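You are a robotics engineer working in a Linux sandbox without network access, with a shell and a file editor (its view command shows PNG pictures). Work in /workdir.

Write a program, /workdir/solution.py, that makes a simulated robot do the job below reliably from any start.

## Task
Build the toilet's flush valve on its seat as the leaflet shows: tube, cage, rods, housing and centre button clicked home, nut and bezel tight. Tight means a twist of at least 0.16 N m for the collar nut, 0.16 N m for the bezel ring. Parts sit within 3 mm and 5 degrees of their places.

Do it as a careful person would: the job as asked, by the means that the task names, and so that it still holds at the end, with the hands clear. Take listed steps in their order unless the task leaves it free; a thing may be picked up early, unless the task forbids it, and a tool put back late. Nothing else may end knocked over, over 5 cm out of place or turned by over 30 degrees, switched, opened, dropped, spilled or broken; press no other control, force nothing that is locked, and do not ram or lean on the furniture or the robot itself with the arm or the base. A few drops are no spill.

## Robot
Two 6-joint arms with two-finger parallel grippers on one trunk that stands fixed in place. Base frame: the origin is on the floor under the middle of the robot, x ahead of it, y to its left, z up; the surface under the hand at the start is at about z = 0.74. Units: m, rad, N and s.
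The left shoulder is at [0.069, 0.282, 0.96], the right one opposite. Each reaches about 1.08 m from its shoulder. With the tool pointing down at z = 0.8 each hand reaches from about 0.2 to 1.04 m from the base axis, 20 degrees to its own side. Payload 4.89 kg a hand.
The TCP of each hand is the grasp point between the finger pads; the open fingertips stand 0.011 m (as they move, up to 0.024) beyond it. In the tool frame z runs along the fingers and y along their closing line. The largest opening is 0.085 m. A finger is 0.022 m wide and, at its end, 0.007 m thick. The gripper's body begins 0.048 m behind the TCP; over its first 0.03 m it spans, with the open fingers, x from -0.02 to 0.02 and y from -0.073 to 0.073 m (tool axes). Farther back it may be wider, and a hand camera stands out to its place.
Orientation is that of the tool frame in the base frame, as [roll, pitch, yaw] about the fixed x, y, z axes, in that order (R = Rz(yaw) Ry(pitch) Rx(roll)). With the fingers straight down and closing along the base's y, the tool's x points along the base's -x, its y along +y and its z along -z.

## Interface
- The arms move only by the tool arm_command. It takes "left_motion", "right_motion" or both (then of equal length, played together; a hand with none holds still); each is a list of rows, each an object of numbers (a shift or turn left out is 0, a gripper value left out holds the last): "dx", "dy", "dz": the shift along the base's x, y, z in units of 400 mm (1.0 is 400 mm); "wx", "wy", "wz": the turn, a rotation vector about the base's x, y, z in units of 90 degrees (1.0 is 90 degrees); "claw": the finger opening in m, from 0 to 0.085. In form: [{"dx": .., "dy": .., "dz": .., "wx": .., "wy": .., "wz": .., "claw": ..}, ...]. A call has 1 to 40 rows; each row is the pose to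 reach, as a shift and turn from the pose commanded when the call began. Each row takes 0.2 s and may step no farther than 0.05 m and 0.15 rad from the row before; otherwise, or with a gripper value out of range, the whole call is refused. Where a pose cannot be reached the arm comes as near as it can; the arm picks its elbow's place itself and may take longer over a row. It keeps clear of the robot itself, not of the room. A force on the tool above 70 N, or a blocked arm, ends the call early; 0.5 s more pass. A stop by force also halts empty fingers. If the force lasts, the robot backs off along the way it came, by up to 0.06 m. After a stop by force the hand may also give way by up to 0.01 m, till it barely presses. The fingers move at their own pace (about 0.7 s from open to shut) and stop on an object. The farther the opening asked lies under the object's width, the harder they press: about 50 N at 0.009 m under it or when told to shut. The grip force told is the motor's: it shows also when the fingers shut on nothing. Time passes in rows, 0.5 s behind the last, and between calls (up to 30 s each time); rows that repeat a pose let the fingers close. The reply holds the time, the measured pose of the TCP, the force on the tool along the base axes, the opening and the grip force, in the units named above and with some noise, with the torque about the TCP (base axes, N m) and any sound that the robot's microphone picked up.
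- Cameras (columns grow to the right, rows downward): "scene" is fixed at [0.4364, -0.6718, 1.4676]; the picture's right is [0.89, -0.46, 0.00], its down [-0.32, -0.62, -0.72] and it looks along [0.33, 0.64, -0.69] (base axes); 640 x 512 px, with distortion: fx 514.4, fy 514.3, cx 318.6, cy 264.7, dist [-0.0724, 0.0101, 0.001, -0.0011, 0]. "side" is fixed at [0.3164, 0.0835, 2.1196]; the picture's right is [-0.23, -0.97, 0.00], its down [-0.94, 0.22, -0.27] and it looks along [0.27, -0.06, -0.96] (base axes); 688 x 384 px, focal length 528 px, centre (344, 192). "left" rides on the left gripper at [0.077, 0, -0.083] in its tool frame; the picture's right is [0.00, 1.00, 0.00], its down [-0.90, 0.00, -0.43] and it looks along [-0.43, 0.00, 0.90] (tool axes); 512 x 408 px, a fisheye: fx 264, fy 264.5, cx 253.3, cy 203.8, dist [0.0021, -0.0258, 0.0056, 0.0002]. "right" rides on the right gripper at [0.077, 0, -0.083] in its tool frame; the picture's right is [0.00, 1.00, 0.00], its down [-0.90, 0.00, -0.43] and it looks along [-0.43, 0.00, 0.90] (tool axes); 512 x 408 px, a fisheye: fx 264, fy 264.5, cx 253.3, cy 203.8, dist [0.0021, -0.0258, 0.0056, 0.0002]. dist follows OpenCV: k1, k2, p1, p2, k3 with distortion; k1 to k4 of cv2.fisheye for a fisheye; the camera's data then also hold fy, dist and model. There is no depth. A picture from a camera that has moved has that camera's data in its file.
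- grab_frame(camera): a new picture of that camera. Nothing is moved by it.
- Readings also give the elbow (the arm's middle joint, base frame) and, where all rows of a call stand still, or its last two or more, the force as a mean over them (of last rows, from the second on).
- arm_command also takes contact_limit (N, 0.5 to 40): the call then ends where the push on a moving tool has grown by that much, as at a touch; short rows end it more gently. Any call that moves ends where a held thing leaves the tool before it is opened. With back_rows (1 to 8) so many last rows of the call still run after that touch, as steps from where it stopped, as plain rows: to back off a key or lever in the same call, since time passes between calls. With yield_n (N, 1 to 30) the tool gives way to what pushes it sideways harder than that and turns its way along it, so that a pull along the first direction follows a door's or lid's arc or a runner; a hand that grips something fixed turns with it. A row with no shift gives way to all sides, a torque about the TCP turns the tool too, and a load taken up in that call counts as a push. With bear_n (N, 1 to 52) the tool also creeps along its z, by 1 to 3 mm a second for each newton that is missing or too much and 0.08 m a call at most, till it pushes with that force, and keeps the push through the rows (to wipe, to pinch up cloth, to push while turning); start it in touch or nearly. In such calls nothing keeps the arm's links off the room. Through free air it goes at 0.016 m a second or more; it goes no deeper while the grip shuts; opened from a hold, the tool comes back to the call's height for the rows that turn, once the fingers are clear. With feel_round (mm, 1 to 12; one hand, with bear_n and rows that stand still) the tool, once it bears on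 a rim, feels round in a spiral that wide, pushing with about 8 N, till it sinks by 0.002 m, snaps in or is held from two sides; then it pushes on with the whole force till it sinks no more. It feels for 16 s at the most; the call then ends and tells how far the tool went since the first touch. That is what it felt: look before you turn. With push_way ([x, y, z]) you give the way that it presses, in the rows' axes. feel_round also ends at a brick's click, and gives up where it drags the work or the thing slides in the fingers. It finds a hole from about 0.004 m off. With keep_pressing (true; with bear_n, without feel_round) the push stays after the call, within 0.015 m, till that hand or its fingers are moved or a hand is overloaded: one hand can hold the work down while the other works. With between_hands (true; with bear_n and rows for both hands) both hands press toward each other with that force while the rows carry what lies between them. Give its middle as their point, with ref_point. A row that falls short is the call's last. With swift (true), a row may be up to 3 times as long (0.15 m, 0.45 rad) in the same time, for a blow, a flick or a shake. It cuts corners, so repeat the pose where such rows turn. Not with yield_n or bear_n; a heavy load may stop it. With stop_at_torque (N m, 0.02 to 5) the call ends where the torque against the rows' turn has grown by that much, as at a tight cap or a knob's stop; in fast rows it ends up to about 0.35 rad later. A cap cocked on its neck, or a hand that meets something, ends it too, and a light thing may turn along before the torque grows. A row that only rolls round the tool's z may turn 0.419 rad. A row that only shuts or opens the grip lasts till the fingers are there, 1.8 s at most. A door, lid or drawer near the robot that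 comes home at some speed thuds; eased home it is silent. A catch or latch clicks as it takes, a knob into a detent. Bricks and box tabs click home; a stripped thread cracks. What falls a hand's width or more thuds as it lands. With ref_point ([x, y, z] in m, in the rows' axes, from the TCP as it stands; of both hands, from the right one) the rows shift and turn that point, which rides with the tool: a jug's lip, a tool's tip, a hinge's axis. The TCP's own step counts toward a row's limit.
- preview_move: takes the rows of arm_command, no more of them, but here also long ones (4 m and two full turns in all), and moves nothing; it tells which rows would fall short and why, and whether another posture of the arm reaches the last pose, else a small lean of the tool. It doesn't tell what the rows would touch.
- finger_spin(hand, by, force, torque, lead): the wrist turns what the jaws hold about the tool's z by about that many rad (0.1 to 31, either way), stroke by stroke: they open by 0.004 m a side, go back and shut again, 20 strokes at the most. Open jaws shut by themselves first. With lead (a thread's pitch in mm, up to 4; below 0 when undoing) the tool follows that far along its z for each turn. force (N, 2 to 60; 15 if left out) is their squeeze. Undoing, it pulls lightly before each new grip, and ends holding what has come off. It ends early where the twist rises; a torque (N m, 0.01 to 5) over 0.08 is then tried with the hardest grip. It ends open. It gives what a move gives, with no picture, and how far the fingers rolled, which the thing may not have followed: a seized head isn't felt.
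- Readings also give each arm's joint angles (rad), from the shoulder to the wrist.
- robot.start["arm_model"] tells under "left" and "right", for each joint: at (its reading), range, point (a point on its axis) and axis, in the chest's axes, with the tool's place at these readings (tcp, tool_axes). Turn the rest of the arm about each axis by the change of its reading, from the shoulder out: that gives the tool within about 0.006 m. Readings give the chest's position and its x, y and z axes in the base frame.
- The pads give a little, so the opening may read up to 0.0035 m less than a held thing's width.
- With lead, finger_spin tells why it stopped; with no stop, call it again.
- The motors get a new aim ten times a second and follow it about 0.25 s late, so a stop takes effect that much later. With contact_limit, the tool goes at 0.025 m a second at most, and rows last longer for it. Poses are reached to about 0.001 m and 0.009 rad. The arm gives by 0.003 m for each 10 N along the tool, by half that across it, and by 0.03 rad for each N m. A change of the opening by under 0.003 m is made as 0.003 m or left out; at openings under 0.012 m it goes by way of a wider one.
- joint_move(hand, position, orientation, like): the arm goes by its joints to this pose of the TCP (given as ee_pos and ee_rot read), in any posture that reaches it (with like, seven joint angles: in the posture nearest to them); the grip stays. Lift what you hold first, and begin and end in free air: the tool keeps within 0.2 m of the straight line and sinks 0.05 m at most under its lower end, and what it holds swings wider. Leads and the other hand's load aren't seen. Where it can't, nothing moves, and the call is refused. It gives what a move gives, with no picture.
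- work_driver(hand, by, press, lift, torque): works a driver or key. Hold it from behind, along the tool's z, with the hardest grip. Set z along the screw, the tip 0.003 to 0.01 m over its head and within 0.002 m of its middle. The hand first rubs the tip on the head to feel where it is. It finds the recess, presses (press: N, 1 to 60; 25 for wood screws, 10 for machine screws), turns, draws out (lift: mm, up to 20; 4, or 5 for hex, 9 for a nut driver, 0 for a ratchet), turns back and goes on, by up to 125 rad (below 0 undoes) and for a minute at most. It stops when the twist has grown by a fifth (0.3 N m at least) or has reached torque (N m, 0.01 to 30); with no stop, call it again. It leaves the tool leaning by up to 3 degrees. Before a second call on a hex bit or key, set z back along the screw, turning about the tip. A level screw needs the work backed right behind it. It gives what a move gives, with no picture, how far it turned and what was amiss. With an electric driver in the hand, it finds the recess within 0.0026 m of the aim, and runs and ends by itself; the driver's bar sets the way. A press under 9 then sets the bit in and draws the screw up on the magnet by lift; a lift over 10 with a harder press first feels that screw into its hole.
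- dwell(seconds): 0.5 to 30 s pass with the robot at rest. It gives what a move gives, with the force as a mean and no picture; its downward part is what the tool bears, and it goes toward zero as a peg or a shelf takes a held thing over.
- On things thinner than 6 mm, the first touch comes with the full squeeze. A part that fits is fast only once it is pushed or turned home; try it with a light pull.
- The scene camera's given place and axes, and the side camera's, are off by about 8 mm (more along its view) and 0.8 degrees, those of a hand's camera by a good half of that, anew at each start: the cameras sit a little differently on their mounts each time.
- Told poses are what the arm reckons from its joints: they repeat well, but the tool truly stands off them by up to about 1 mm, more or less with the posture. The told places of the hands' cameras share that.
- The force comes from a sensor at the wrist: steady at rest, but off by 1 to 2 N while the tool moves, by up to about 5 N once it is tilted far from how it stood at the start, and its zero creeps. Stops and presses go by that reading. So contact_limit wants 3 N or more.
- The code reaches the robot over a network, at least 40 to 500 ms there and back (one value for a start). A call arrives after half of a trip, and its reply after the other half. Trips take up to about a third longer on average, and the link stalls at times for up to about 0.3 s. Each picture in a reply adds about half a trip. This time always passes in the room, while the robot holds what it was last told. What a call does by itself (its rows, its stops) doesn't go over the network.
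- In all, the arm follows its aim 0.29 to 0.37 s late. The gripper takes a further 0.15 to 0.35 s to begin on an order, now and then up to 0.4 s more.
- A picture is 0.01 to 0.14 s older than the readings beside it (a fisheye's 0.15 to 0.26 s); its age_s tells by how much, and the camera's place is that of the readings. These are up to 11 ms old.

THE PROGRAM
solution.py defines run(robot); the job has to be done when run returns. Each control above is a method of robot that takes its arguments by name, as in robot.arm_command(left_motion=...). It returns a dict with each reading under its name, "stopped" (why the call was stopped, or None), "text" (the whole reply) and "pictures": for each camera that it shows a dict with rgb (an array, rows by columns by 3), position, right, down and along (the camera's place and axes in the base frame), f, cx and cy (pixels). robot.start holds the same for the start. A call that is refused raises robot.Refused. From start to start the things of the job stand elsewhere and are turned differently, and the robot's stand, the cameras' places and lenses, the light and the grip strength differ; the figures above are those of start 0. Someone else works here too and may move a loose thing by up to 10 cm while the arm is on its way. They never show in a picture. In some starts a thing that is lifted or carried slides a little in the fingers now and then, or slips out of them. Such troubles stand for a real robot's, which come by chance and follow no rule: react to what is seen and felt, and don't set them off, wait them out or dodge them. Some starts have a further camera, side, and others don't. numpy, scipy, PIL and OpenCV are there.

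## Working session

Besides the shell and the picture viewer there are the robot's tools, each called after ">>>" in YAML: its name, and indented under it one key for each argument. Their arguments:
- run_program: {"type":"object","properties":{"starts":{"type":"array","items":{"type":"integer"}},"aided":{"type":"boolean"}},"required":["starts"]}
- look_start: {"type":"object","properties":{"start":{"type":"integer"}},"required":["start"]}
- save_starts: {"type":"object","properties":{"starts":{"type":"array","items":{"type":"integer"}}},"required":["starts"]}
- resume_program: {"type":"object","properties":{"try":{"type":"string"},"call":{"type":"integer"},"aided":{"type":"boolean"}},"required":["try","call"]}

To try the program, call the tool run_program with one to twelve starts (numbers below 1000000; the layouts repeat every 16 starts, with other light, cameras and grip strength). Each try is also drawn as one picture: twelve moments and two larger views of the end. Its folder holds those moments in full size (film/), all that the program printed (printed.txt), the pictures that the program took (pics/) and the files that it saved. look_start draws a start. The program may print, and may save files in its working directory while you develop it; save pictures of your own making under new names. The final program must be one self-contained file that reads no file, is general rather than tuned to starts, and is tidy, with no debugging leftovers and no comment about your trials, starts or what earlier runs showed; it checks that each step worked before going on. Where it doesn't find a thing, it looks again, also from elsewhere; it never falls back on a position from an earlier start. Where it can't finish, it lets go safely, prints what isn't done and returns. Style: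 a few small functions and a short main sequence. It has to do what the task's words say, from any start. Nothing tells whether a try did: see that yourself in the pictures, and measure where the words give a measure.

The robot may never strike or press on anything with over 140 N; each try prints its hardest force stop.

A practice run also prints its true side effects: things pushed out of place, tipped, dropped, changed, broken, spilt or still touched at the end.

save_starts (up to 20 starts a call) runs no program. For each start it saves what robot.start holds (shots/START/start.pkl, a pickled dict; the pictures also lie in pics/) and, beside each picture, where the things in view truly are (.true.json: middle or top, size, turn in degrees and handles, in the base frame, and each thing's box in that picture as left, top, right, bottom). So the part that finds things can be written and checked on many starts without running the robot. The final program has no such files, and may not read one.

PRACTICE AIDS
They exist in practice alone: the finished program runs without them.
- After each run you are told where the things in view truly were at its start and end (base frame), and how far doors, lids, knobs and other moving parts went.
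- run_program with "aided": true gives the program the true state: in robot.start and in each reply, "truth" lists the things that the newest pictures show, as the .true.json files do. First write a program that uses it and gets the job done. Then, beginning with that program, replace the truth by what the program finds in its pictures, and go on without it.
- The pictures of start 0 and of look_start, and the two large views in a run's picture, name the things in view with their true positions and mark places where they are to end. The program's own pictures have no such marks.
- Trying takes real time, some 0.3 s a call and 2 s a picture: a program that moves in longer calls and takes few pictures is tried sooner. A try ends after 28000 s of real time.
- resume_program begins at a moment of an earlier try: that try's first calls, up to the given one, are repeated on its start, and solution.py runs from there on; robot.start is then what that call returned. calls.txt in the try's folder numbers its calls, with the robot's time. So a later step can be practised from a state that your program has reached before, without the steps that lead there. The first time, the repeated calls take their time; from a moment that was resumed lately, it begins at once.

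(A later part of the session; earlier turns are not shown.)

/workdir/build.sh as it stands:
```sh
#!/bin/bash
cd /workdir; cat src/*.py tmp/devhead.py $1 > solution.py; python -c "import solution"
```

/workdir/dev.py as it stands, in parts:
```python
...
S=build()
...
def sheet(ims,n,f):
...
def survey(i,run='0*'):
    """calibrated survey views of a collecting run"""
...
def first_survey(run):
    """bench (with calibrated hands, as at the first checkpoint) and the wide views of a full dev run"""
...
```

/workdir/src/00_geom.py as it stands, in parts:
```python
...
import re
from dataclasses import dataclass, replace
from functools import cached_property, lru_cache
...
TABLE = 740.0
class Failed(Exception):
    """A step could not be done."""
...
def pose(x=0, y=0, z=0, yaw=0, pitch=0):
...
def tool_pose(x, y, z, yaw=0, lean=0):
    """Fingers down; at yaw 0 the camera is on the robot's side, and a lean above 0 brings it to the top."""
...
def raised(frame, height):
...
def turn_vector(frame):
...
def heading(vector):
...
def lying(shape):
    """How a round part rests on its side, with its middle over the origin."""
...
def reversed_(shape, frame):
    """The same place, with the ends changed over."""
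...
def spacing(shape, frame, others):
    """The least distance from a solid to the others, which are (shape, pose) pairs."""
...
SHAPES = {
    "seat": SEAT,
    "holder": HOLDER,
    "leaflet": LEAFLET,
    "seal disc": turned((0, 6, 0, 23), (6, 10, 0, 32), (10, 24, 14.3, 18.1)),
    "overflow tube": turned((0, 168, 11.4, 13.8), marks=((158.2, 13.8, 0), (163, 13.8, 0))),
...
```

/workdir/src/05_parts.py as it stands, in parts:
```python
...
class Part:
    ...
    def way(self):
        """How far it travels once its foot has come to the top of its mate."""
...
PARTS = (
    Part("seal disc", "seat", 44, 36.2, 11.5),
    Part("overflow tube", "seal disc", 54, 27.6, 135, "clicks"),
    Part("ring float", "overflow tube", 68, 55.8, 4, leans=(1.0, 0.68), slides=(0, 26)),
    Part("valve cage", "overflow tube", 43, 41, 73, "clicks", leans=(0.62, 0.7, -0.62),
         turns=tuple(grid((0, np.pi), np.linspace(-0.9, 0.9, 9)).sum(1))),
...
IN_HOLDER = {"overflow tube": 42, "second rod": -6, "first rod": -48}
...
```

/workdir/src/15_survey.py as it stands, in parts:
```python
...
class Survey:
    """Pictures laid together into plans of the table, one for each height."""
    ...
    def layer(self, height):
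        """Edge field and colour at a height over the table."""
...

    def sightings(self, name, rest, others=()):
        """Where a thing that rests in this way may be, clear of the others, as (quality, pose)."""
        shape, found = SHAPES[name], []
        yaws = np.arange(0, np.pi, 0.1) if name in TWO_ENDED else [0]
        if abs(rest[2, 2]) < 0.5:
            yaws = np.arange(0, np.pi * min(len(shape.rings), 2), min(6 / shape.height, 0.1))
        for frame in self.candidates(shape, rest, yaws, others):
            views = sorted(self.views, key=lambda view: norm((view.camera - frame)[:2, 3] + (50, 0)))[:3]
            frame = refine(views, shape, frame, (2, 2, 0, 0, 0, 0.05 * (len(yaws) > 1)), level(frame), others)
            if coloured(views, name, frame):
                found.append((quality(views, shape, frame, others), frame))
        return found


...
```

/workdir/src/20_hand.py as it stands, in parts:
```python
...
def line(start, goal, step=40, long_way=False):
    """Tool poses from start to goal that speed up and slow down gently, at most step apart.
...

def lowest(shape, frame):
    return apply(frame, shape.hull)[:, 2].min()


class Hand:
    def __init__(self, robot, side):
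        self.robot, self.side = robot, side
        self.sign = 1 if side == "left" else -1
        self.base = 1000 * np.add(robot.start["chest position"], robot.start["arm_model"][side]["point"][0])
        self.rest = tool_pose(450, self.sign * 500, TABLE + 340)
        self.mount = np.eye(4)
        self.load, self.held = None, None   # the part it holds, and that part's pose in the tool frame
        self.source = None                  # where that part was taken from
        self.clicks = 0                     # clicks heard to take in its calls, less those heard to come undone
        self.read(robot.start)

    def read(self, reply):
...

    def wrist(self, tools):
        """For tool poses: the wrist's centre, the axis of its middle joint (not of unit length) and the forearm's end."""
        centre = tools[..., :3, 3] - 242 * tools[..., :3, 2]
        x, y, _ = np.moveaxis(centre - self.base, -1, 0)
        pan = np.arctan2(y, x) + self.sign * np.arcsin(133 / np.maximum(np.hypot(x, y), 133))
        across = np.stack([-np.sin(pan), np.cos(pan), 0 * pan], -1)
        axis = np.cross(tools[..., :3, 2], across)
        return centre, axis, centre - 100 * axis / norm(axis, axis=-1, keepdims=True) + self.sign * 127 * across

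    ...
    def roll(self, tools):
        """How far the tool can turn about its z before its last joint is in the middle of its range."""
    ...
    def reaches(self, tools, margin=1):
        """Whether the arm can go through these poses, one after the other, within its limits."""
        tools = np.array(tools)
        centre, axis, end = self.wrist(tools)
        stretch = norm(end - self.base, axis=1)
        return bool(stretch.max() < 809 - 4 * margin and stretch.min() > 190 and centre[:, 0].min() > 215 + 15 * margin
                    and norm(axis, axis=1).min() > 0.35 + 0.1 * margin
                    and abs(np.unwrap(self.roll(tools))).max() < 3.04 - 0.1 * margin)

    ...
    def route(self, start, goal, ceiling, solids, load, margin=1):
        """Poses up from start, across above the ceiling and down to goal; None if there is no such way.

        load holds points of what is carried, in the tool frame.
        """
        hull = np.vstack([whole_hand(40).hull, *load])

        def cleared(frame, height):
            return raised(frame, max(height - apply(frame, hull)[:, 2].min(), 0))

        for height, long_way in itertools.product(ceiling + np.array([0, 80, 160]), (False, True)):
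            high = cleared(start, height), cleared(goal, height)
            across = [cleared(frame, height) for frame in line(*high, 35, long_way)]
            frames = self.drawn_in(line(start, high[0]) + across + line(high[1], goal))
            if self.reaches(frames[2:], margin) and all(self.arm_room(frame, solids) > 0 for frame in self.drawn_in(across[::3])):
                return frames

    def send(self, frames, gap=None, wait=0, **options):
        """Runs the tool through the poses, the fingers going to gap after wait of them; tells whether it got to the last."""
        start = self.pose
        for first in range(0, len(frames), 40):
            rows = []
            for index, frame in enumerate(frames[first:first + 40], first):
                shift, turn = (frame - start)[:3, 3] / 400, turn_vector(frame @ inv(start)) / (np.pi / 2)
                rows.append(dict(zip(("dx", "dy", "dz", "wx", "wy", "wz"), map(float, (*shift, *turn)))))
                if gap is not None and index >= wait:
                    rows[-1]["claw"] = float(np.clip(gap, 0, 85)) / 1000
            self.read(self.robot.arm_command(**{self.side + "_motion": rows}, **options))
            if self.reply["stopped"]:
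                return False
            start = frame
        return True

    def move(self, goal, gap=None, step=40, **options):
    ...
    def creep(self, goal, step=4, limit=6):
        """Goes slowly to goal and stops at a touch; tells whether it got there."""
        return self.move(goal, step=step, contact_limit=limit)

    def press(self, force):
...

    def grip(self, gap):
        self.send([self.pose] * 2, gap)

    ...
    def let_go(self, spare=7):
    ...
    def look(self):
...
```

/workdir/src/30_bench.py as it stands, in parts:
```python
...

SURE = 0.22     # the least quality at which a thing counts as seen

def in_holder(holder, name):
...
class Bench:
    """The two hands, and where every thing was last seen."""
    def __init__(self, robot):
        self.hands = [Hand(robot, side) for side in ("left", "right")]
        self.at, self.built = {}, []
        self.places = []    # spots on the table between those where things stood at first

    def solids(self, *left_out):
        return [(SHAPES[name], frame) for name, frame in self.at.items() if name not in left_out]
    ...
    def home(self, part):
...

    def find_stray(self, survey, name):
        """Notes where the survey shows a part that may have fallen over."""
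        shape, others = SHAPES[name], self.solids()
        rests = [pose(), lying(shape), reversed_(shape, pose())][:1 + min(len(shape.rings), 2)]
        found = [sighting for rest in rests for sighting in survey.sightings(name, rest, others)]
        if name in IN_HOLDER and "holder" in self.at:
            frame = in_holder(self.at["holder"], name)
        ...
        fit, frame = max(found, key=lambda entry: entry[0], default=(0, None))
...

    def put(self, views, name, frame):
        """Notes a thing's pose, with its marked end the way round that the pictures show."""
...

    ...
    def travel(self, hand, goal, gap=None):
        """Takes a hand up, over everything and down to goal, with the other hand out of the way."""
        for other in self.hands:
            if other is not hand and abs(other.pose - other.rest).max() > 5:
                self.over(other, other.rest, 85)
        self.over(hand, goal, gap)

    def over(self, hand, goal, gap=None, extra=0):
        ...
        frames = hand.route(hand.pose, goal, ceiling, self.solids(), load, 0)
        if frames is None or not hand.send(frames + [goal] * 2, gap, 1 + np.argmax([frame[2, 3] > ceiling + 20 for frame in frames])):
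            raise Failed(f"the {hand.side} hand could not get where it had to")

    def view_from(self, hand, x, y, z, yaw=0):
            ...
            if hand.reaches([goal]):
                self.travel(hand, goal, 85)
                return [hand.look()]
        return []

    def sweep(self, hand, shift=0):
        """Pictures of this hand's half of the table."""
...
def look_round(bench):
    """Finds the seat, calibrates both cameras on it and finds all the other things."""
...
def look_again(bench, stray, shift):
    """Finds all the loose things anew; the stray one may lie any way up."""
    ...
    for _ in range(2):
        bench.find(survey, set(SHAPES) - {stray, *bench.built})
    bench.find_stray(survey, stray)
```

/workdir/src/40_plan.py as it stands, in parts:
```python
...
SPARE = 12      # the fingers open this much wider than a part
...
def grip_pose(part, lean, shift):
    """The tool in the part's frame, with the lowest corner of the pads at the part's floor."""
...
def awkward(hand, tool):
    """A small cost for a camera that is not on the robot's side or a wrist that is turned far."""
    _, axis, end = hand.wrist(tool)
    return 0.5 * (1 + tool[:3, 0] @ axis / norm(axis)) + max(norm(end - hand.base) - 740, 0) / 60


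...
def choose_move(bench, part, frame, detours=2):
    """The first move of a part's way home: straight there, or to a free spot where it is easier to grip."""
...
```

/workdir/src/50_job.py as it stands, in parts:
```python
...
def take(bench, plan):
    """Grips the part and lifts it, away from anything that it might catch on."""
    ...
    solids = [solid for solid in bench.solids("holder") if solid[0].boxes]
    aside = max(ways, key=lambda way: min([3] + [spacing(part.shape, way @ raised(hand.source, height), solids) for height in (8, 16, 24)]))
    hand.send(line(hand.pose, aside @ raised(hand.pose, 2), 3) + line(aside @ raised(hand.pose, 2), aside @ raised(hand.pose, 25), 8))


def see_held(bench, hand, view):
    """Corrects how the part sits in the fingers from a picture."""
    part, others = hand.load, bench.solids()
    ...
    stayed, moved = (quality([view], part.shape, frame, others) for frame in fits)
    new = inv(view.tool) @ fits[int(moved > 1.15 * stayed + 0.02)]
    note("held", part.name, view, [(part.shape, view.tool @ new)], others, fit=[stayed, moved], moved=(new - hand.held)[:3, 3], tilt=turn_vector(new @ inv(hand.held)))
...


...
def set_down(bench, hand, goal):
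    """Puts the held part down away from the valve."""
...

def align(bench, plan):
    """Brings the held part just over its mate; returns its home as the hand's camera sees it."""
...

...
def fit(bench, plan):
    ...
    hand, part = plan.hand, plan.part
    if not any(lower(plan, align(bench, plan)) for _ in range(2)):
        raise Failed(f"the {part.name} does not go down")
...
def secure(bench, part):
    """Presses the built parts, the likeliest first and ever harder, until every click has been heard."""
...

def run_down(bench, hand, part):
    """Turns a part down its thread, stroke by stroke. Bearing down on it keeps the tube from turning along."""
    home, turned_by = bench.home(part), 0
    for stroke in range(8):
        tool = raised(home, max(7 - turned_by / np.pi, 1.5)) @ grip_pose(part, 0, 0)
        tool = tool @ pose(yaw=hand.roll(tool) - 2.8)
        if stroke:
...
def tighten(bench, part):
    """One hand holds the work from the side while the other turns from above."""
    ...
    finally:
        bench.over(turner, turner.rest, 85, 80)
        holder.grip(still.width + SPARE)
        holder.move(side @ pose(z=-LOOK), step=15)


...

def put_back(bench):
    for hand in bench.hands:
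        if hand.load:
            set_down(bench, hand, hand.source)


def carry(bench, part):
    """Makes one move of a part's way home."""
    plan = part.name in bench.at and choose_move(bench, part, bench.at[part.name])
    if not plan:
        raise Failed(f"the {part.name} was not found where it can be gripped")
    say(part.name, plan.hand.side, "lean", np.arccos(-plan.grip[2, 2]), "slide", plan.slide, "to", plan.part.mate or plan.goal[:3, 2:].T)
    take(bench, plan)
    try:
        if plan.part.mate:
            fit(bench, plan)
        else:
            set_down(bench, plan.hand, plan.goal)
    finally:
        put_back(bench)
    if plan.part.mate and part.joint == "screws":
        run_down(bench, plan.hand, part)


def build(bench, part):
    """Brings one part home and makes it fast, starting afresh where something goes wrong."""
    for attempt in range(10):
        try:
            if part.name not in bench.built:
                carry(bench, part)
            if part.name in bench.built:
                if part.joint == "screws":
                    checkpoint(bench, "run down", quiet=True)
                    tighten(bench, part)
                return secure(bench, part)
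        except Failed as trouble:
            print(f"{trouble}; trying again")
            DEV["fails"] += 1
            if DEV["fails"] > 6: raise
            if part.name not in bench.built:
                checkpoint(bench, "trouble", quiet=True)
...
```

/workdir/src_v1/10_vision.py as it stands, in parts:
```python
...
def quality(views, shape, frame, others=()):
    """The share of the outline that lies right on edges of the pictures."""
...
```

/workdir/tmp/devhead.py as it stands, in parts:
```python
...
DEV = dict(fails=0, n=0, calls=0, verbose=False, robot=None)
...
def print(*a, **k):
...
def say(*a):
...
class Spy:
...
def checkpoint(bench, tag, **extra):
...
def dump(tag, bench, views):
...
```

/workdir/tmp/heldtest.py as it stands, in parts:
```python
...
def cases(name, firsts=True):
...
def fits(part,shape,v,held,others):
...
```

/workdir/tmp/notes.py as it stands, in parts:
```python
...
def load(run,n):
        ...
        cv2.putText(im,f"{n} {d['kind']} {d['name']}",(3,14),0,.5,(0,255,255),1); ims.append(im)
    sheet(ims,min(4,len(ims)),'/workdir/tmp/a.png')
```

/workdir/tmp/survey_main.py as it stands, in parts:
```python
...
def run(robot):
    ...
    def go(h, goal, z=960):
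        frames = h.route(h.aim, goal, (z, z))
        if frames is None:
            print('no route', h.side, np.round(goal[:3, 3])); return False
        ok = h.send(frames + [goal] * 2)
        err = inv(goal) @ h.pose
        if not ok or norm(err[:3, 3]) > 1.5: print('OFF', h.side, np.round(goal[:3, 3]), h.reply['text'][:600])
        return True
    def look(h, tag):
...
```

```bash
cd /workdir && cat > tmp/g.py <<'E'
import sys; sys.path.insert(0,'/workdir'); sys.path.insert(0,'/workdir/tmp')
from heldtest import *
rng=np.random.default_rng(0)
for part in S.PARTS[int(sys.argv[1])::2]:
    R=[];F=[]
    for run,n,k,v,held,others in cases(part.name):
        (a,fa),(b,fb)=fits(part,part.shape,v,held,others)
        if np.linalg.norm((fb-fa)[:3,3])>2: F.append(b/(a+.014))
        if k: continue
        for dz in (3,6):
            wrong=S.inv(v.tool)@S.raised(v.tool@fa,dz)
            (c,fc),(d,fd)=fits(part,part.shape,v,wrong,others)
            R.append((dz,d/(c+.014),np.linalg.norm((fc-fa)[:3,3]),np.linalg.norm((fd-fa)[:3,3])))
    R=np.array(R)
    print('%-15s false ratios %s'%(part.name,np.sort(F)[-3:]),*['| th %.2f bad %d/%d'%(th,(np.where(R[:,1]>th,R[:,3],R[:,2])>2).sum(),len(R)) for th in (1.15,1.3,1.45)],'| stayed bad',(R[:,2]>2).sum(),'slid bad',(R[:,3]>2).sum(),flush=True)
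E
(python tmp/g.py 0 > tmp/o1 & python tmp/g.py 1 > tmp/o2; wait); cat tmp/o1 tmp/o2
```

```text
seal disc       false ratios [] | th 1.15 bad 0/24 | th 1.30 bad 1/24 | th 1.45 bad 1/24 | stayed bad 13 slid bad 0
ring float      false ratios [] | th 1.15 bad 7/24 | th 1.30 bad 12/24 | th 1.45 bad 16/24 | stayed bad 17 slid bad 1
first rod       false ratios [1.13 1.17 1.17] | th 1.15 bad 10/22 | th 1.30 bad 10/22 | th 1.45 bad 10/22 | stayed bad 22 slid bad 10
slider weight   false ratios [0.93 1.11 1.14] | th 1.15 bad 11/22 | th 1.30 bad 11/22 | th 1.45 bad 11/22 | stayed bad 15 slid bad 3
small float     false ratios [0.88 1.09] | th 1.15 bad 2/22 | th 1.30 bad 2/22 | th 1.45 bad 2/22 | stayed bad 16 slid bad 2
collar nut      false ratios [0.83 0.84 0.85] | th 1.15 bad 4/22 | th 1.30 bad 4/22 | th 1.45 bad 4/22 | stayed bad 14 slid bad 1
ring button     false ratios [] | th 1.15 bad 0/22 | th 1.30 bad 0/22 | th 1.45 bad 3/22 | stayed bad 22 slid bad 0
bezel ring      false ratios [0.86] | th 1.15 bad 1/20 | th 1.30 bad 1/20 | th 1.45 bad 4/20 | stayed bad 19 slid bad 1
overflow tube   false ratios [1.07 1.08 1.11] | th 1.15 bad 14/24 | th 1.30 bad 14/24 | th 1.45 bad 20/24 | stayed bad 24 slid bad 14
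valve cage      false ratios [] | th 1.15 bad 2/22 | th 1.30 bad 2/22 | th 1.45 bad 2/22 | stayed bad 3 slid bad 2
second rod      false ratios [1.   1.08 1.41] | th 1.15 bad 15/22 | th 1.30 bad 16/22 | th 1.45 bad 17/22 | stayed bad 22 slid bad 14
stop collar     false ratios [1.   1.02 1.11] | th 1.15 bad 19/22 | th 1.30 bad 19/22 | th 1.45 bad 19/22 | stayed bad 22 slid bad 17
top bridge      false ratios [] | th 1.15 bad 0/22 | th 1.30 bad 0/22 | th 1.45 bad 0/22 | stayed bad 12 slid bad 0
button housing  false ratios [] | th 1.15 bad 0/22 | th 1.30 bad 0/22 | th 1.45 bad 0/22 | stayed bad 22 slid bad 0
centre button   false ratios [1.06 1.07 1.12] | th 1.15 bad 16/30 | th 1.30 bad 16/30 | th 1.45 bad 17/30 | stayed bad 30 slid bad 16
```

```bash
cd /workdir && cp -r src src_v2 && python - <<'E'
def edit(path, *pairs):
    s=open(path).read()
    for a,b in pairs:
        assert s.count(a)==1,(path,a,s.count(a))
        s=s.replace(a,b)
    open(path,'w').write(s)

edit('src/20_hand.py',
('''def lowest(shape, frame):''','''def unleaned(tool):
    return tool_pose(*tool[:3, 3], heading(tool[:, 1]) - np.pi / 2)


def near(a, b, shift, turn):
    return norm((a - b)[:3, 3]) < shift and norm(turn_vector(a @ inv(b))) < turn


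def lowest(shape, frame):'''),
('''        self.clicks = 0  ''','''        self.shunned = []                   # poses of its plans that came to nothing
        self.clicks = 0  '''),
('''        """Whether the arm can go through these poses, one after the other, within its limits."""''',
 '''        """Whether the arm can go through these poses in turn, within its limits and with the hand clear of the forearm."""'''),
('''        return bool(stretch.max() < 809 - 4 * margin and stretch.min() > 190 and centre[:, 0].min() > 215 + 15 * margin
                    and norm(axis, axis=1).min() > 0.35 + 0.1 * margin
''','''        folded = ((end - centre) * tools[:, :3, 2]).sum(1) / 127
        return bool(stretch.max() < 809 - 4 * margin and stretch.min() > 190 and centre[:, 0].min() > 215 + 15 * margin
                    and norm(axis, axis=1).min() > 0.35 + 0.1 * margin and folded.max() < 0.82 - 0.03 * margin
                    and norm(tools[:, :3] @ (101, 0, -118, 1) - end, axis=1).min() > 62 + 6 * margin
'''),
('''        for height, long_way in itertools.product(ceiling + np.array([0, 80, 160]), (False, True)):
            high = cleared(start, height), cleared(goal, height)
            across = [cleared(frame, height) for frame in line(*high, 35, long_way)]
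''','''        for upright, height, long_way in itertools.product((False, True), ceiling + np.array([0, 80, 160]), (False, True)):
            high = cleared(start, height), cleared(goal, height)
            across = line(*high, 35, long_way)
            if upright:
                first, last = map(unleaned, high)
                across = line(high[0], first) + line(first, last, 35, long_way) + line(last, high[1])
            across = [cleared(frame, height) for frame in across]
'''),
('''        return self.move(goal, step=step, contact_limit=limit)
''','''        return self.move(goal, step=step, contact_limit=limit) or near(self.pose, goal, 2, 0.03)
'''),
)

edit('src/30_bench.py',
('SURE = 0.22 ','SURE = 0.16 '),
('''        self.places = []    # spots on the table between those where things stood at first
''','''        self.places = []    # spots on the table between those where things stood at first
        self.misses = []    # where a part was sought in vain: (name, pose)
'''),
('''            if other is not hand and abs(other.pose - other.rest).max() > 5:
                self.over(other, other.rest, 85)
        self.over(hand, goal, gap)
''','''            if other is not hand:
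                self.park(other)
        self.over(hand, goal, gap)

    def park(self, hand, extra=0):
        """Takes an empty hand to its rest, by its joints where no straight way leads there."""
        if not near(hand.pose, hand.rest, 15, 0.1):
            try:
                self.over(hand, hand.rest, 85, extra)
            except Failed:
                hand.swing_to_rest()
'''),
('''        if frames is None or not hand.send(frames + [goal] * 2, gap, 1 + np.argmax([frame[2, 3] > ceiling + 20 for frame in frames])):
            raise Failed(f"the {hand.side} hand could not get where it had to")
''','''        if frames is None:
            raise Failed(f"the {hand.side} hand has no way to where it has to go")
        clear = 1 + np.argmax([frame[2, 3] > ceiling + 20 for frame in frames])
        if not (hand.send(frames + [goal] * 2, gap, clear) and near(hand.pose, goal, 15, 0.1)):
            raise Failed(f"the {hand.side} hand did not get where it had to")
'''),
)
E
python - <<'E'
import pickle
s=pickle.load(open('/workdir/shots/0/start.pkl','rb'))
print([k for k in s]); print(s['arm_model']['left']['at'], s['arm_model']['left']['range']); print(s['left_joint angles'])
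E
grep -A22 "^=== 52 " runs/027_start30/replies.txt | cut -c1-160; grep -h "_joint angles" runs/027_start30/replies.txt | sort | uniq -c | sort -rn | head -4
```

```text
['stopped', 'text', 'clock', 'left_ee_pos', 'left_ee_rot', 'left_force', 'left_wrist_torque', 'left_finger_gap', 'left_grip_force', 'left_joint angles', 'left_elbow', 'right_ee_pos', 'right_ee_rot', 'right_force', 'right_wrist_torque', 'right_finger_gap', 'right_grip_force', 'right_joint angles', 'right_elbow', 'chest position', 'chest axes', 'pictures', 'arm_model']
[-0.0651, -0.00035, 0.0, 1.73084, 1.7298, 1.56975, -0.06493] [[-2.96706, 2.96706], [-1.65806, 1.95477], [0.0, 0.0], [0.03491, 2.86234], [-1.15192, 4.76475], [-2.96706, 2.96706], [-3.05433, 3.05433]]
[-0.065, 0.0, 0.0, 1.731, 1.73, 1.569, -0.065]
=== 52 arm_command {}
clock: 196.8
left_ee_pos: [0.45, 0.4996, 1.0805]
left_ee_rot: [-3.14, 0.002, 3.14]
left_force: [0.1, -0.2, -0.4]
left_mean force: [0.12, -0.32, -0.2]
left_wrist_torque: [0.02, 0.02, -0.01]
left_finger_gap: 0.0852
left_grip_force: 0.2
left_joint angles: [-0.546, -0.274, 0.0, 1.963, 1.691, 1.569, -0.548]
left_elbow: [-0.035, 0.3539, 1.369]
right_ee_pos: [0.4497, -0.4997, 1.0794]
right_ee_rot: [-3.138, 0.002, 3.136]
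right_force: [-0.3, 0.7, -0.9]
right_mean force: [-0.19, 0.51, -0.89]
right_wrist_torque: [-0.08, -0.04, 0.01]
right_finger_gap: 0.0852
right_grip_force: 0.0
right_joint angles: [-0.545, -0.274, 0.0, 1.967, 1.696, 1.573, -0.539]
right_elbow: [-0.035, -0.3542, 1.3691]
right joints allow a turn about the tool's z of: [3.491, -2.443]
chest position: [-0.0001, -0.0001, 0.96]
chest axes: [[1.0, 0.0, 0.0], [0.0, 1.0, 0.0], [0.0, 0.0, 1.0]]
     98 right_joint angles: [-0.545, -0.274, 0.0, 1.967, 1.696, 1.573, -0.538]
     45 left_joint angles: [-0.545, -0.272, 0.0, 1.963, 1.691, 1.573, -0.552]
     37 right_joint angles: [-0.545, -0.269, 0.0, 1.96, 1.689, 1.571, -0.546]
     33 left_joint angles: [-0.546, -0.269, 0.0, 1.96, 1.688, 1.567, -0.546]
```

```bash
cd /workdir && cat > tmp/g.py <<'E'
import sys; sys.path.insert(0,'/workdir')
from dev import *
ims=[]
for run in ('027_start16','027_start31','027_start23'):
    b,st,views=first_survey(run); sv=S.Survey(views)
    sv.X,sv.Y=np.arange(150,1200,1.5),np.arange(-850,850,1.5)
    im=sv.layer(0)[1][...,::-1].copy()
    for x in range(200,1200,100): cv2.putText(im,str(x),(2,int((x-150)/1.5)),0,.5,(0,255,255),1)
    for y in range(-800,900,200): cv2.putText(im,str(y),(int((y+850)/1.5),14),0,.5,(0,255,255),1)
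    ims.append(cv2.resize(im,None,fx=.68,fy=.68,interpolation=cv2.INTER_AREA))
sheet(ims,2,'tmp/a.png')
E
python tmp/g.py
```

```text
(no output)
```

View /workdir/tmp/a.png

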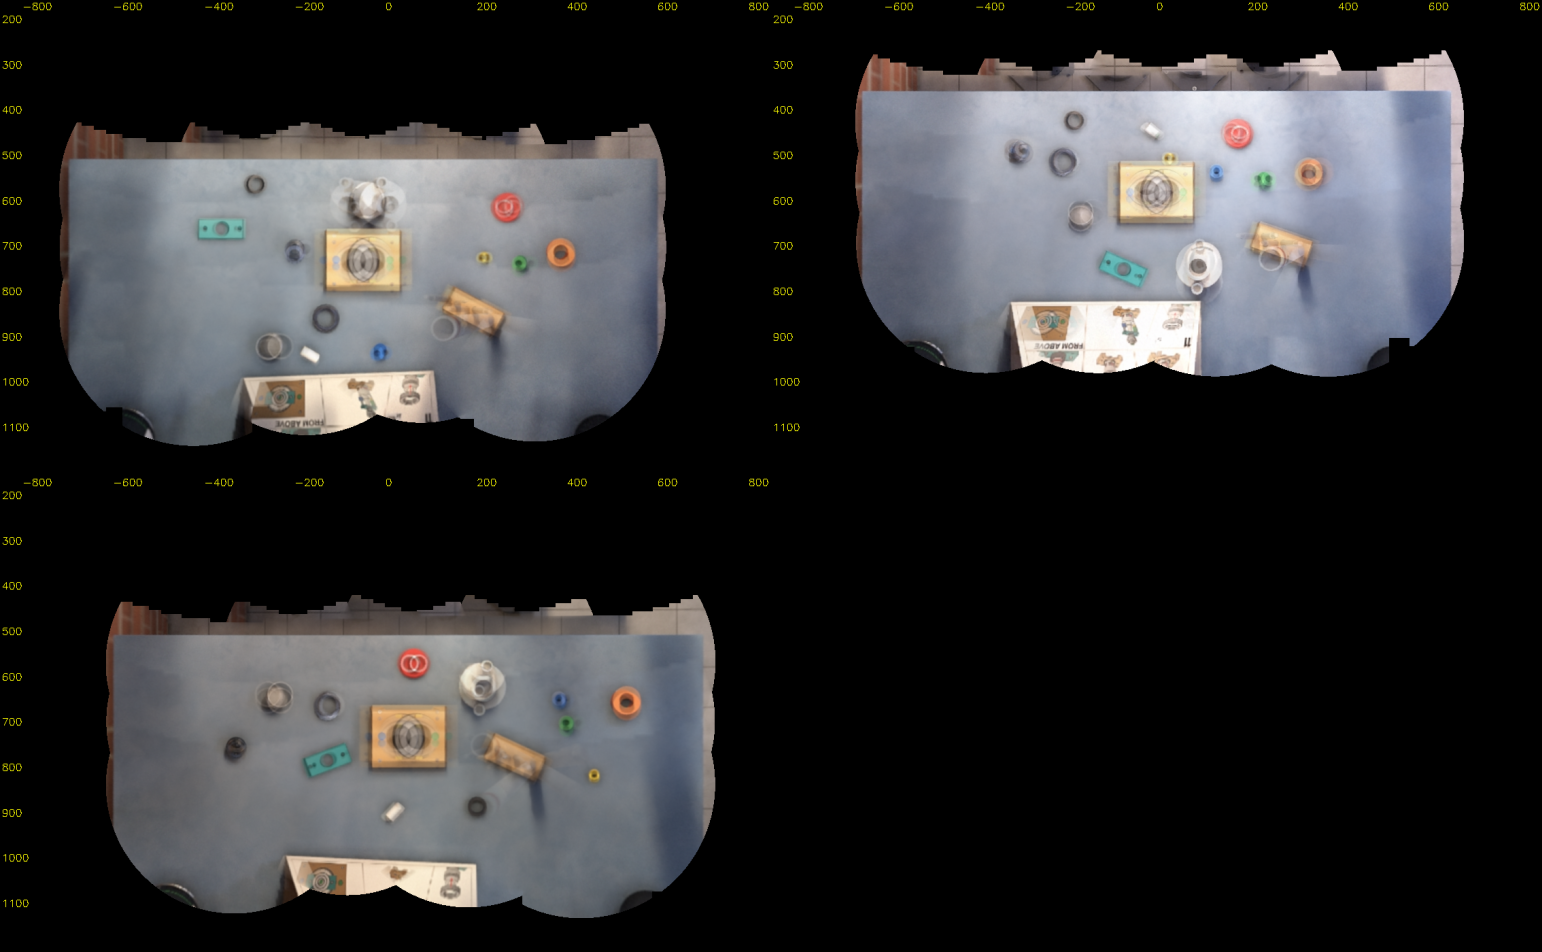

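```bash
cd /workdir && cat > tmp/ed.py <<'E'
def edit(path, *pairs):
    s=open('/workdir/'+path).read()
    for a,b in pairs:
        assert s.count(a)==1,(path,a,s.count(a))
        s=s.replace(a,b)
    open('/workdir/'+path,'w').write(s)
def between(path, start, end, new):
    s=open('/workdir/'+path).read()
    i=s.index(start); j=s.index(end,i) if end else len(s)
    open('/workdir/'+path,'w').write(s[:i]+new+s[j:])
E
python - <<'E'
import sys; sys.path.insert(0,'tmp')
from ed import *
edit('src/20_hand.py',
('''    def wrist(self, tools):''','''    def command(self, control, **arguments):
        try:
            self.read(getattr(self.robot, control)(**arguments))
        except self.robot.Refused as refusal:
            raise Failed(f"the {self.side} arm refused a move: {refusal}") from refusal

    def wrist(self, tools):'''),
('''self.read(self.robot.arm_command(**{self.side + "_motion": rows}, **options))''','''self.command("arm_command", **{self.side + "_motion": rows}, **options)'''),
('''    def grip(self, gap):''','''    def swing_to_rest(self):
        above = raised(self.rest, 60)
        self.move(raised(self.pose, max((above - self.pose)[2, 3], 0)))
        self.command("joint_move", hand=self.side, position=(above[:3, 3] / 1000).tolist(),
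                     orientation=Rotation.from_matrix(above[:3, :3]).as_euler("xyz").tolist(),
                     like=list(map(float, self.robot.start[self.side + "_joint angles"])))
        self.move(self.rest, 85)

    def grip(self, gap):'''),
)
between('src/30_bench.py','    def find_stray(','    def put(','''    def find_stray(self, survey, part):
        """Notes where the survey shows a part that may have fallen: onto the table any way up, or onto its mate."""
        name, shape, others = part.name, part.shape, self.solids()
        rests = [pose(), lying(shape), reversed_(shape, pose())][:1 + min(len(shape.rings), 2)]
        found = [sighting for rest in rests for sighting in survey.sightings(name, rest, others)]
        guesses = [raised(self.home(part), height) for height in np.arange(0, part.way + 1, 1.5)]
        if name in IN_HOLDER and "holder" in self.at:
            guesses.append(in_holder(self.at["holder"], name))
        found += [(1.3 * quality(survey.nearest(frame), shape, frame, others), frame) for frame in guesses]
        found = [(fit * 0.6 ** sum(own == name and near(miss, frame, 15, np.pi) for own, miss in self.misses), frame)
                 for fit, frame in found if fit > SURE]
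        say("stray", name, [(round(float(fit), 2), round(frame[2, 2]), np.round(frame[:3, 3])) for fit, frame in sorted(found, key=lambda entry: -entry[0])[:4]])
        if found:
            self.put(survey.views, name, max(found, key=lambda entry: entry[0])[1])

''')
edit('src/30_bench.py',
('''                self.travel(hand, goal, 85)
                return [hand.look()]
''','''                with suppress(Failed):
                    self.travel(hand, goal, 85)
                    return [hand.look()]
'''),
('{stray, *bench.built}','{stray.name, *bench.built}'))
edit('src/00_geom.py',('from dataclasses','from contextlib import suppress\nfrom dataclasses'))
edit('src/15_survey.py',
('''            views = sorted(self.views, key=lambda view: norm((view.camera - frame)[:2, 3] + (50, 0)))[:3]
''','''            views = self.nearest(frame)
'''),
('''    def sightings(self''','''    def nearest(self, frame):
        return sorted(self.views, key=lambda view: norm((view.camera - frame)[:2, 3] + (50, 0)))[:3]

    def sightings(self'''))
edit('src/40_plan.py',
('''    """A small cost for a camera that is not on the robot's side or a wrist that is turned far."""
    _, axis, end = hand.wrist(tool)
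    return 0.5 * (1 + tool[:3, 0] @ axis / norm(axis)) + max(norm(end - hand.base) - 740, 0) / 60
''','''    """A small cost for a wrist that is turned far, an arm that is stretched or a pose that has given trouble."""
    _, axis, end = hand.wrist(tool)
    return (0.5 * (1 + tool[:3, 0] @ axis / norm(axis)) + max(norm(end - hand.base) - 740, 0) / 60
            + sum(near(tool, other, 25, 0.6) for other in hand.shunned))
'''))
edit('src/50_job.py',
('''    aside = max(ways, key=lambda way: min([3] + [spacing(part.shape, way @ raised(hand.source, height), solids) for height in (8, 16, 24)]))
''','''    aside = max(ways, key=lambda way: min([3] + [spacing(part.shape, way @ raised(hand.source, height), solids)
                                                 for height in (8, 16, 24)]) - norm(way[:3, 3]) / 10)
'''),
('''def see_held(bench, hand, view):
    """Corrects how the part sits in the fingers from a picture."""''','''def see_held(bench, hand, view, doubt=1.45):
    """Corrects how the part sits in the fingers; it has slid only if that fits the picture doubt times better."""'''),
('moved > 1.15 * stayed','moved > doubt * stayed'),
('def align(bench, plan):','def align(bench, plan, doubt):'),
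('''        see_held(bench, hand, view)
        shifts''','''        see_held(bench, hand, view, doubt)
        shifts'''),
('align(bench, plan)) for _ in range(2))','align(bench, plan, doubt)) for doubt in (1.45, 1.15))'),
('''def run_down(bench, hand, part):''','''def run_down(bench, part):'''),
('''    home, turned_by = bench.home(part), 0
''','''    home, turned_by = bench.home(part), 0
    top = home @ grip_pose(part, 0, 0)
    hand = max(bench.hands, key=lambda hand: (hand.reaches([top @ pose(yaw=hand.roll(top))]), -norm((hand.pose - top)[:3, 3])))
'''),
('''        tool = raised(home, max(7 - turned_by / np.pi, 1.5)) @ grip_pose(part, 0, 0)
''','''        tool = raised(top, max(7 - turned_by / np.pi, 1.5))
'''),
('''        bench.over(turner, turner.rest, 85, 80)
        holder.grip(still.width + SPARE)
''','''        holder.grip(still.width + SPARE)
        bench.park(turner, 80)
'''),
)
between('src/50_job.py','def put_back(bench):',None,'''def put_back(bench):
    for hand in bench.hands:
        if hand.load:
            set_down(bench, hand, hand.source)


def carry(bench, part):
    """Makes one move of a part's way home."""
    if part.name not in bench.at:
        raise Failed(f"the {part.name} was not found")
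    source = bench.at[part.name]
    plan = choose_move(bench, part, source)
    if not plan:
        bench.misses.append((part.name, source))
        raise Failed(f"the {part.name} cannot be gripped where it is")
    say(part.name, plan.hand.side, "lean", np.arccos(np.clip(-plan.grip[2, 2], -1, 1)), "slide", plan.slide, "to", plan.part.mate or plan.goal[:3, 2:].T.ravel())
    try:
        take(bench, plan)
        if plan.part.mate:
            fit(bench, plan)
        else:
            set_down(bench, plan.hand, plan.goal)
    except Failed:
        plan.hand.shunned += [source @ plan.grip, plan.goal @ plan.grip]
        if part.name in bench.at:
            bench.misses.append((part.name, source))
        raise


def build(bench, part):
    """Brings one part home and makes it fast, starting afresh where something goes wrong."""
    for attempt in range(9):
        try:
            put_back(bench)
            if attempt and part.name not in bench.built:
                checkpoint(bench, "trouble", quiet=True)
                look_again(bench, part, 25 * (attempt % 3 - 1))
                say({k: np.round(v[:3, 3]).astype(int).tolist() for k, v in bench.at.items() if k not in bench.built})
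                checkpoint(bench, "looked again", quiet=True)
            for _ in range(4):
                if part.name not in bench.built:
                    carry(bench, part)
            if part.name in bench.built:
                if part.joint == "screws":
                    run_down(bench, part)
                    checkpoint(bench, "run down", quiet=True)
                    tighten(bench, part)
                secure(bench, part)
                return
        except Failed as trouble:
            print(f"Trying again: {trouble}.")
            DEV["fails"] += 1
            if DEV["fails"] > DEV.get("most", 8): raise
    raise Failed(f"the {part.name} could not be fitted")


def stand_clear(bench):
    """Sets down what is still held and takes both hands away."""
    with suppress(Failed):
        put_back(bench)
    for hand in bench.hands:
        with suppress(Failed):
            if hand.load:
                hand.creep(raised(hand.pose, TABLE - hand.pose[2, 3]))
                hand.let_go()
            bench.park(hand)


def run(robot):
    robot = Spy(robot)
    bench, done = Bench(robot), 0
    try:
        look_round(bench)
        say("missing", [name for name in SHAPES if name not in bench.at])
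        for part in PARTS:
            checkpoint(bench, "before " + part.name, quiet=True)
            build(bench, part)
            done += 1
        print("The valve is built.")
    except Failed as trouble:
        print(f"Stopped: {trouble}. Not done: {', '.join(part.name for part in PARTS[done:])}.")
    stand_clear(bench)
''')
E
./build.sh tmp/none.py; (python tmp/plan.py 0 1 2 3 4 5 6 7 > tmp/o1 & python tmp/plan.py 8 9 10 11 12 13 14 15 > tmp/o2; wait); cat tmp/o1 tmp/o2; cat tmp/pair.py; python tmp/pair.py 2>&1 | tail -18 | cut -c1-200
```

```text
0 weight r l-0.2 9/7 s0; collar l l-0.2 12/7 s0 3
1 collar l l-0.2 12/7 s0; bridge r l-0.4 2/10 s0 4
2 collar l l-0.2 12/7 s0; centre button MOVED right 2.0 [ 633. -252.] 6
3 collar l l-0.2 12/7 s0; button r l1.1 12/3 s0 3
4 collar l l-0.2 12/7 s0 3
5 collar l l-0.2 12/7 s0; button r l1.6 2/2 s0 3
6 collar l l-0.2 12/7 s0; button r l1.1 12/3 s0 3
7 collar l l-0.2 12/7 s0; centre button MOVED right 1.6 [645. 364.] 4
8 collar l l-0.2 12/7 s0 3
9 collar l l-0.2 12/7 s0 2
10 collar l l-0.2 12/7 s0 3
11 collar l l-0.2 12/7 s0; button l l1.6 12/2 s0 3
12 collar l l-0.2 12/7 s0 2
13 collar l l-0.2 12/7 s0; nut r l0.2 7/7 s0; button r l1.6 12/2 s0 3
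14 valve cage NONE; collar l l-0.2 12/7 s0; ring l l0.2 9/7 s0 4
15 collar l l-0.2 12/7 s0 3
import sys; sys.path.insert(0,'/workdir')
from dev import *
S.say=print
P={p.name:p for p in S.PARTS}
for i in map(int,sys.argv[1:]):
    b=fake_bench(i); b.at['seat']=S.pose(*SEATS[i],740,np.pi/2); b.at['leaflet']=S.pose(SEATS[i][0]+230,SEATS[i][1],740,0,.52)
    for p in S.PARTS[:11]: b.at[p.name]=b.home(p)
    t=time.time()
    try: S.choose_pair(b,P['collar nut'],S.replace(P['overflow tube'],floor=156))
    except S.Failed as e: print(e)
    for p in S.PARTS: b.at[p.name]=b.home(p)
    try: S.choose_pair(b,S.replace(P['button housing'],floor=-2),P['bezel ring'])
    except S.Failed as e: print(e)
    print(i,SEATS[i],time.time()-t)/workdir/tmp/plan.py:13: RuntimeWarning: invalid value encountered in arccos
  lean=np.arccos(-pl.grip[2,2])*np.sign(pl.grip[2,0]); so=b.solids(p.name)
/workdir/tmp/plan.py:13: RuntimeWarning: invalid value encountered in arccos
  lean=np.arccos(-pl.grip[2,2])*np.sign(pl.grip[2,0]); so=b.solids(p.name)
```

```bash
cd /workdir && sed -i 's/min() > 62 + 6 \* margin/min() > 52 + 5 * margin/' src/20_hand.py && python tmp/plan.py 14 2 7 2>/dev/null; (python tmp/pair.py 0 1 2 3 4 5 6 7 > tmp/o1 & python tmp/pair.py 8 9 10 11 12 13 14 15 > tmp/o2; wait); cat tmp/o1 tmp/o2 | sed 's/np.float64//g' | cut -c1-75 | grep -v "^[0-9]"; python - <<'E'
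import pickle,numpy as np
at=pickle.load(open('/workdir/tmp/at14.pkl','rb'))
for k in('seat','valve cage','leaflet','holder'): print(k,at[k][:3,3].round(),np.arctan2(at[k][1,0],at[k][0,0]).round(2))
E
grep "valve cage .* lean" runs/027_start30/log.txt
```

```text
14 valve cage NONE; collar l l-0.2 12/7 s0; ring l l0.2 9/7 s0 4
2 collar l l-0.2 12/7 s0; centre button MOVED right 2.0 [ 633. -252.] 6
7 collar l l-0.2 12/7 s0; centre button MOVED right 1.6 [645. 364.] 4
pair [((6.6), (1.4), 'left', array([ 1., -0.,  0.]), -1), ((6.6), (1.4), 'l
pair [((8.2), (3.0), 'left', array([ 0.5 , -0.87,  0.  ]), -1), ((8.2), (3.
pair [((6.6), (1.4), 'right', array([ 1., -0.,  0.]), -1), ((6.6), (1.4), '
pair [((8.2), (3.0), 'left', array([-0.5 , -0.87, -0.  ]), 1), ((8.2), (3.0
pair [((6.6), (1.4), 'left', array([ 1., -0.,  0.]), -1), ((6.6), (1.4), 'l
pair [((8.2), (3.0), 'left', array([ 0.5 , -0.87,  0.  ]), -1), ((8.2), (3.
pair [((6.6), (1.4), 'left', array([ 1., -0.,  0.]), -1), ((6.6), (1.4), 'l
pair [((8.2), (3.0), 'left', array([-0.5 , -0.87, -0.  ]), 1), ((8.2), (3.0
pair [((6.6), (1.4), 'left', array([ 1., -0.,  0.]), -1), ((6.6), (1.4), 'l
pair [((8.2), (3.0), 'left', array([-0.5 , -0.87, -0.  ]), 1), ((8.2), (3.0
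pair [((6.6), (1.4), 'left', array([ 1., -0.,  0.]), -1), ((6.6), (1.4), 'l
pair [((8.2), (3.0), 'left', array([ 0.5 , -0.87,  0.  ]), -1), ((8.2), (3.
pair [((6.6), (1.4), 'left', array([ 1., -0.,  0.]), -1), ((6.6), (1.4), 'l
pair [((8.2), (3.0), 'left', array([-0.5 , -0.87, -0.  ]), 1), ((8.2), (3.0
pair [((6.6), (1.4), 'left', array([ 1., -0.,  0.]), -1), ((6.6), (1.4), 'l
pair [((8.2), (3.0), 'left', array([ 0.5 , -0.87,  0.  ]), -1), ((8.2), (3.
pair [((6.6), (1.4), 'right', array([ 1., -0.,  0.]), -1), ((6.6), (1.4), '
pair [((8.2), (3.0), 'left', array([-0.87, -0.5 , -0.  ]), 1), ((8.2), (3.0
pair [((6.6), (1.4), 'left', array([ 1., -0.,  0.]), -1), ((6.6), (1.4), 'l
pair [((8.2), (3.0), 'left', array([ 0.5 , -0.87,  0.  ]), -1), ((8.2), (3.
pair [((6.6), (1.4), 'left', array([ 1., -0.,  0.]), -1), ((6.6), (1.4), 'l
pair [((8.2), (3.0), 'left', array([ 0.26, -0.97,  0.  ]), -1), ((8.2), (3.
pair [((6.6), (1.4), 'left', array([ 1., -0.,  0.]), -1), ((6.6), (1.4), 'l
pair [((8.2), (3.0), 'left', array([ 0.5 , -0.87,  0.  ]), -1), ((8.2), (3.
pair [((6.6), (1.4), 'left', array([ 1., -0.,  0.]), -1), ((6.6), (1.4), 'l
pair [((8.2), (3.0), 'left', array([ 0.5 , -0.87,  0.  ]), -1), ((8.2), (3.
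pair [((6.6), (1.4), 'left', array([ 1., -0.,  0.]), -1), ((6.6), (1.4), 'l
pair [((8.2), (3.0), 'left', array([ 0.5 , -0.87,  0.  ]), -1), ((8.2), (3.
pair [((6.6), (1.4), 'left', array([ 1., -0.,  0.]), -1), ((6.6), (1.4), 'l
pair [((8.2), (3.0), 'left', array([ 0.5 , -0.87,  0.  ]), -1), ((8.2), (3.
pair [((6.6), (1.4), 'left', array([ 1., -0.,  0.]), -1), ((6.6), (1.4), 'l
pair [((8.2), (3.0), 'left', array([ 0.5 , -0.87,  0.  ]), -1), ((8.2), (3.
seat [720.   0. 740.] 1.57
[97] valve cage left lean 0.62 slide 0 to overflow tubeTraceback (most recent call last):
  File "<stdin>", line 3, in <module>
KeyError: 'valve cage'
```

```bash
cd /workdir && python - <<'E'
import pickle,glob,json
for d in glob.glob('runs/027_*'):
    st=pickle.load(open(min(glob.glob(d+'/state_*.pkl'),key=lambda f:int(f.split('_')[-1][:-4])),'rb'))
    pickle.dump(st['at'],open('tmp/at%d.pkl'%(int(d.split('start')[1])%16),'wb'))
print(json.dumps(json.load(open(glob.glob('shots/0/pics/*scene.true.json')[0]))['things'][:3])[:900])
E
python tmp/plan.py 14 2>/dev/null
cat > tmp/drop.py <<'E'

def all_truth(robot):
    seen = {}
    for cam in ('scene', 'side'):
        try: r = robot.grab_frame(camera=cam)
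        except robot.Refused: continue
        t = r.get('truth'); t = t.get('things', t) if isinstance(t, dict) else t
        for x in t or []: seen[x['name']] = x
    return seen

def run(robot):
    robot = Spy(robot)
    start = int(os.getcwd().split('start')[-1])
    height = (60, 130, 250)[start % 3]
    bench = Bench(robot)
    look_round(bench)
    checkpoint(bench, 'first')
    drops = {}
    for part in PARTS[::-1]:
        try:
            if part.name not in bench.at: continue
            source = bench.at[part.name]
            plan = choose_move(bench, part, source)
            if not plan: continue
            take(bench, plan)
            hand = plan.hand
            way = (bench.at['seat'] - source)[:2, 3]; way = 20 * way / norm(way)
            lift = max(height - 25, 80 * (part.name in IN_HOLDER) - 25)
            hand.move(pose(*way) @ raised(hand.pose, lift))
            hand.load = None
            at = hand.pose @ hand.held
            hand.send([pose(*(k * way / 4)) @ raised(hand.pose, 4 * k) for k in range(1, 8)], hand.gap + 4)
            drops[part.name] = at
        except Failed as e:
            say('skip', e); plan.hand.load = None
    stand_clear(bench)
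    bench.at = {k: v for k, v in bench.at.items() if k in ('seat', 'leaflet', 'holder')}
    views = [view for hand in bench.hands for view in bench.sweep(hand)]
    dump('sweep', bench, views)
    stand_clear(bench)
    pickle.dump(dict(height=height, drops=drops, truth=all_truth(robot)), open('drops.pkl', 'wb'))
E
./build.sh tmp/drop.py
```

```text
[{"name": "seal disc", "centre": [0.607, 0.266, 0.752], "size": [0.064, 0.064, 0.024], "yaw": -152.0, "tilt": 0, "foot_top_z": [0.74, 0.764], "box": [186, 197, 209, 217]}, {"name": "ring float", "centre": [0.705, 0.381, 0.755], "size": [0.055, 0.055, 0.03], "yaw": -63.0, "tilt": 0, "foot_top_z": [0.74, 0.77], "box": [224, 157, 236, 178]}, {"name": "stop collar", "centre": [0.716, 0.216, 0.748], "size": [0.021, 0.021, 0.016], "yaw": -1.0, "tilt": 0, "foot_top_z": [0.74, 0.756], "box": [248, 199, 258, 211]}]
14 collar l l-0.2 5/7 s0; ring l l0.2 9/7 s0 5
```

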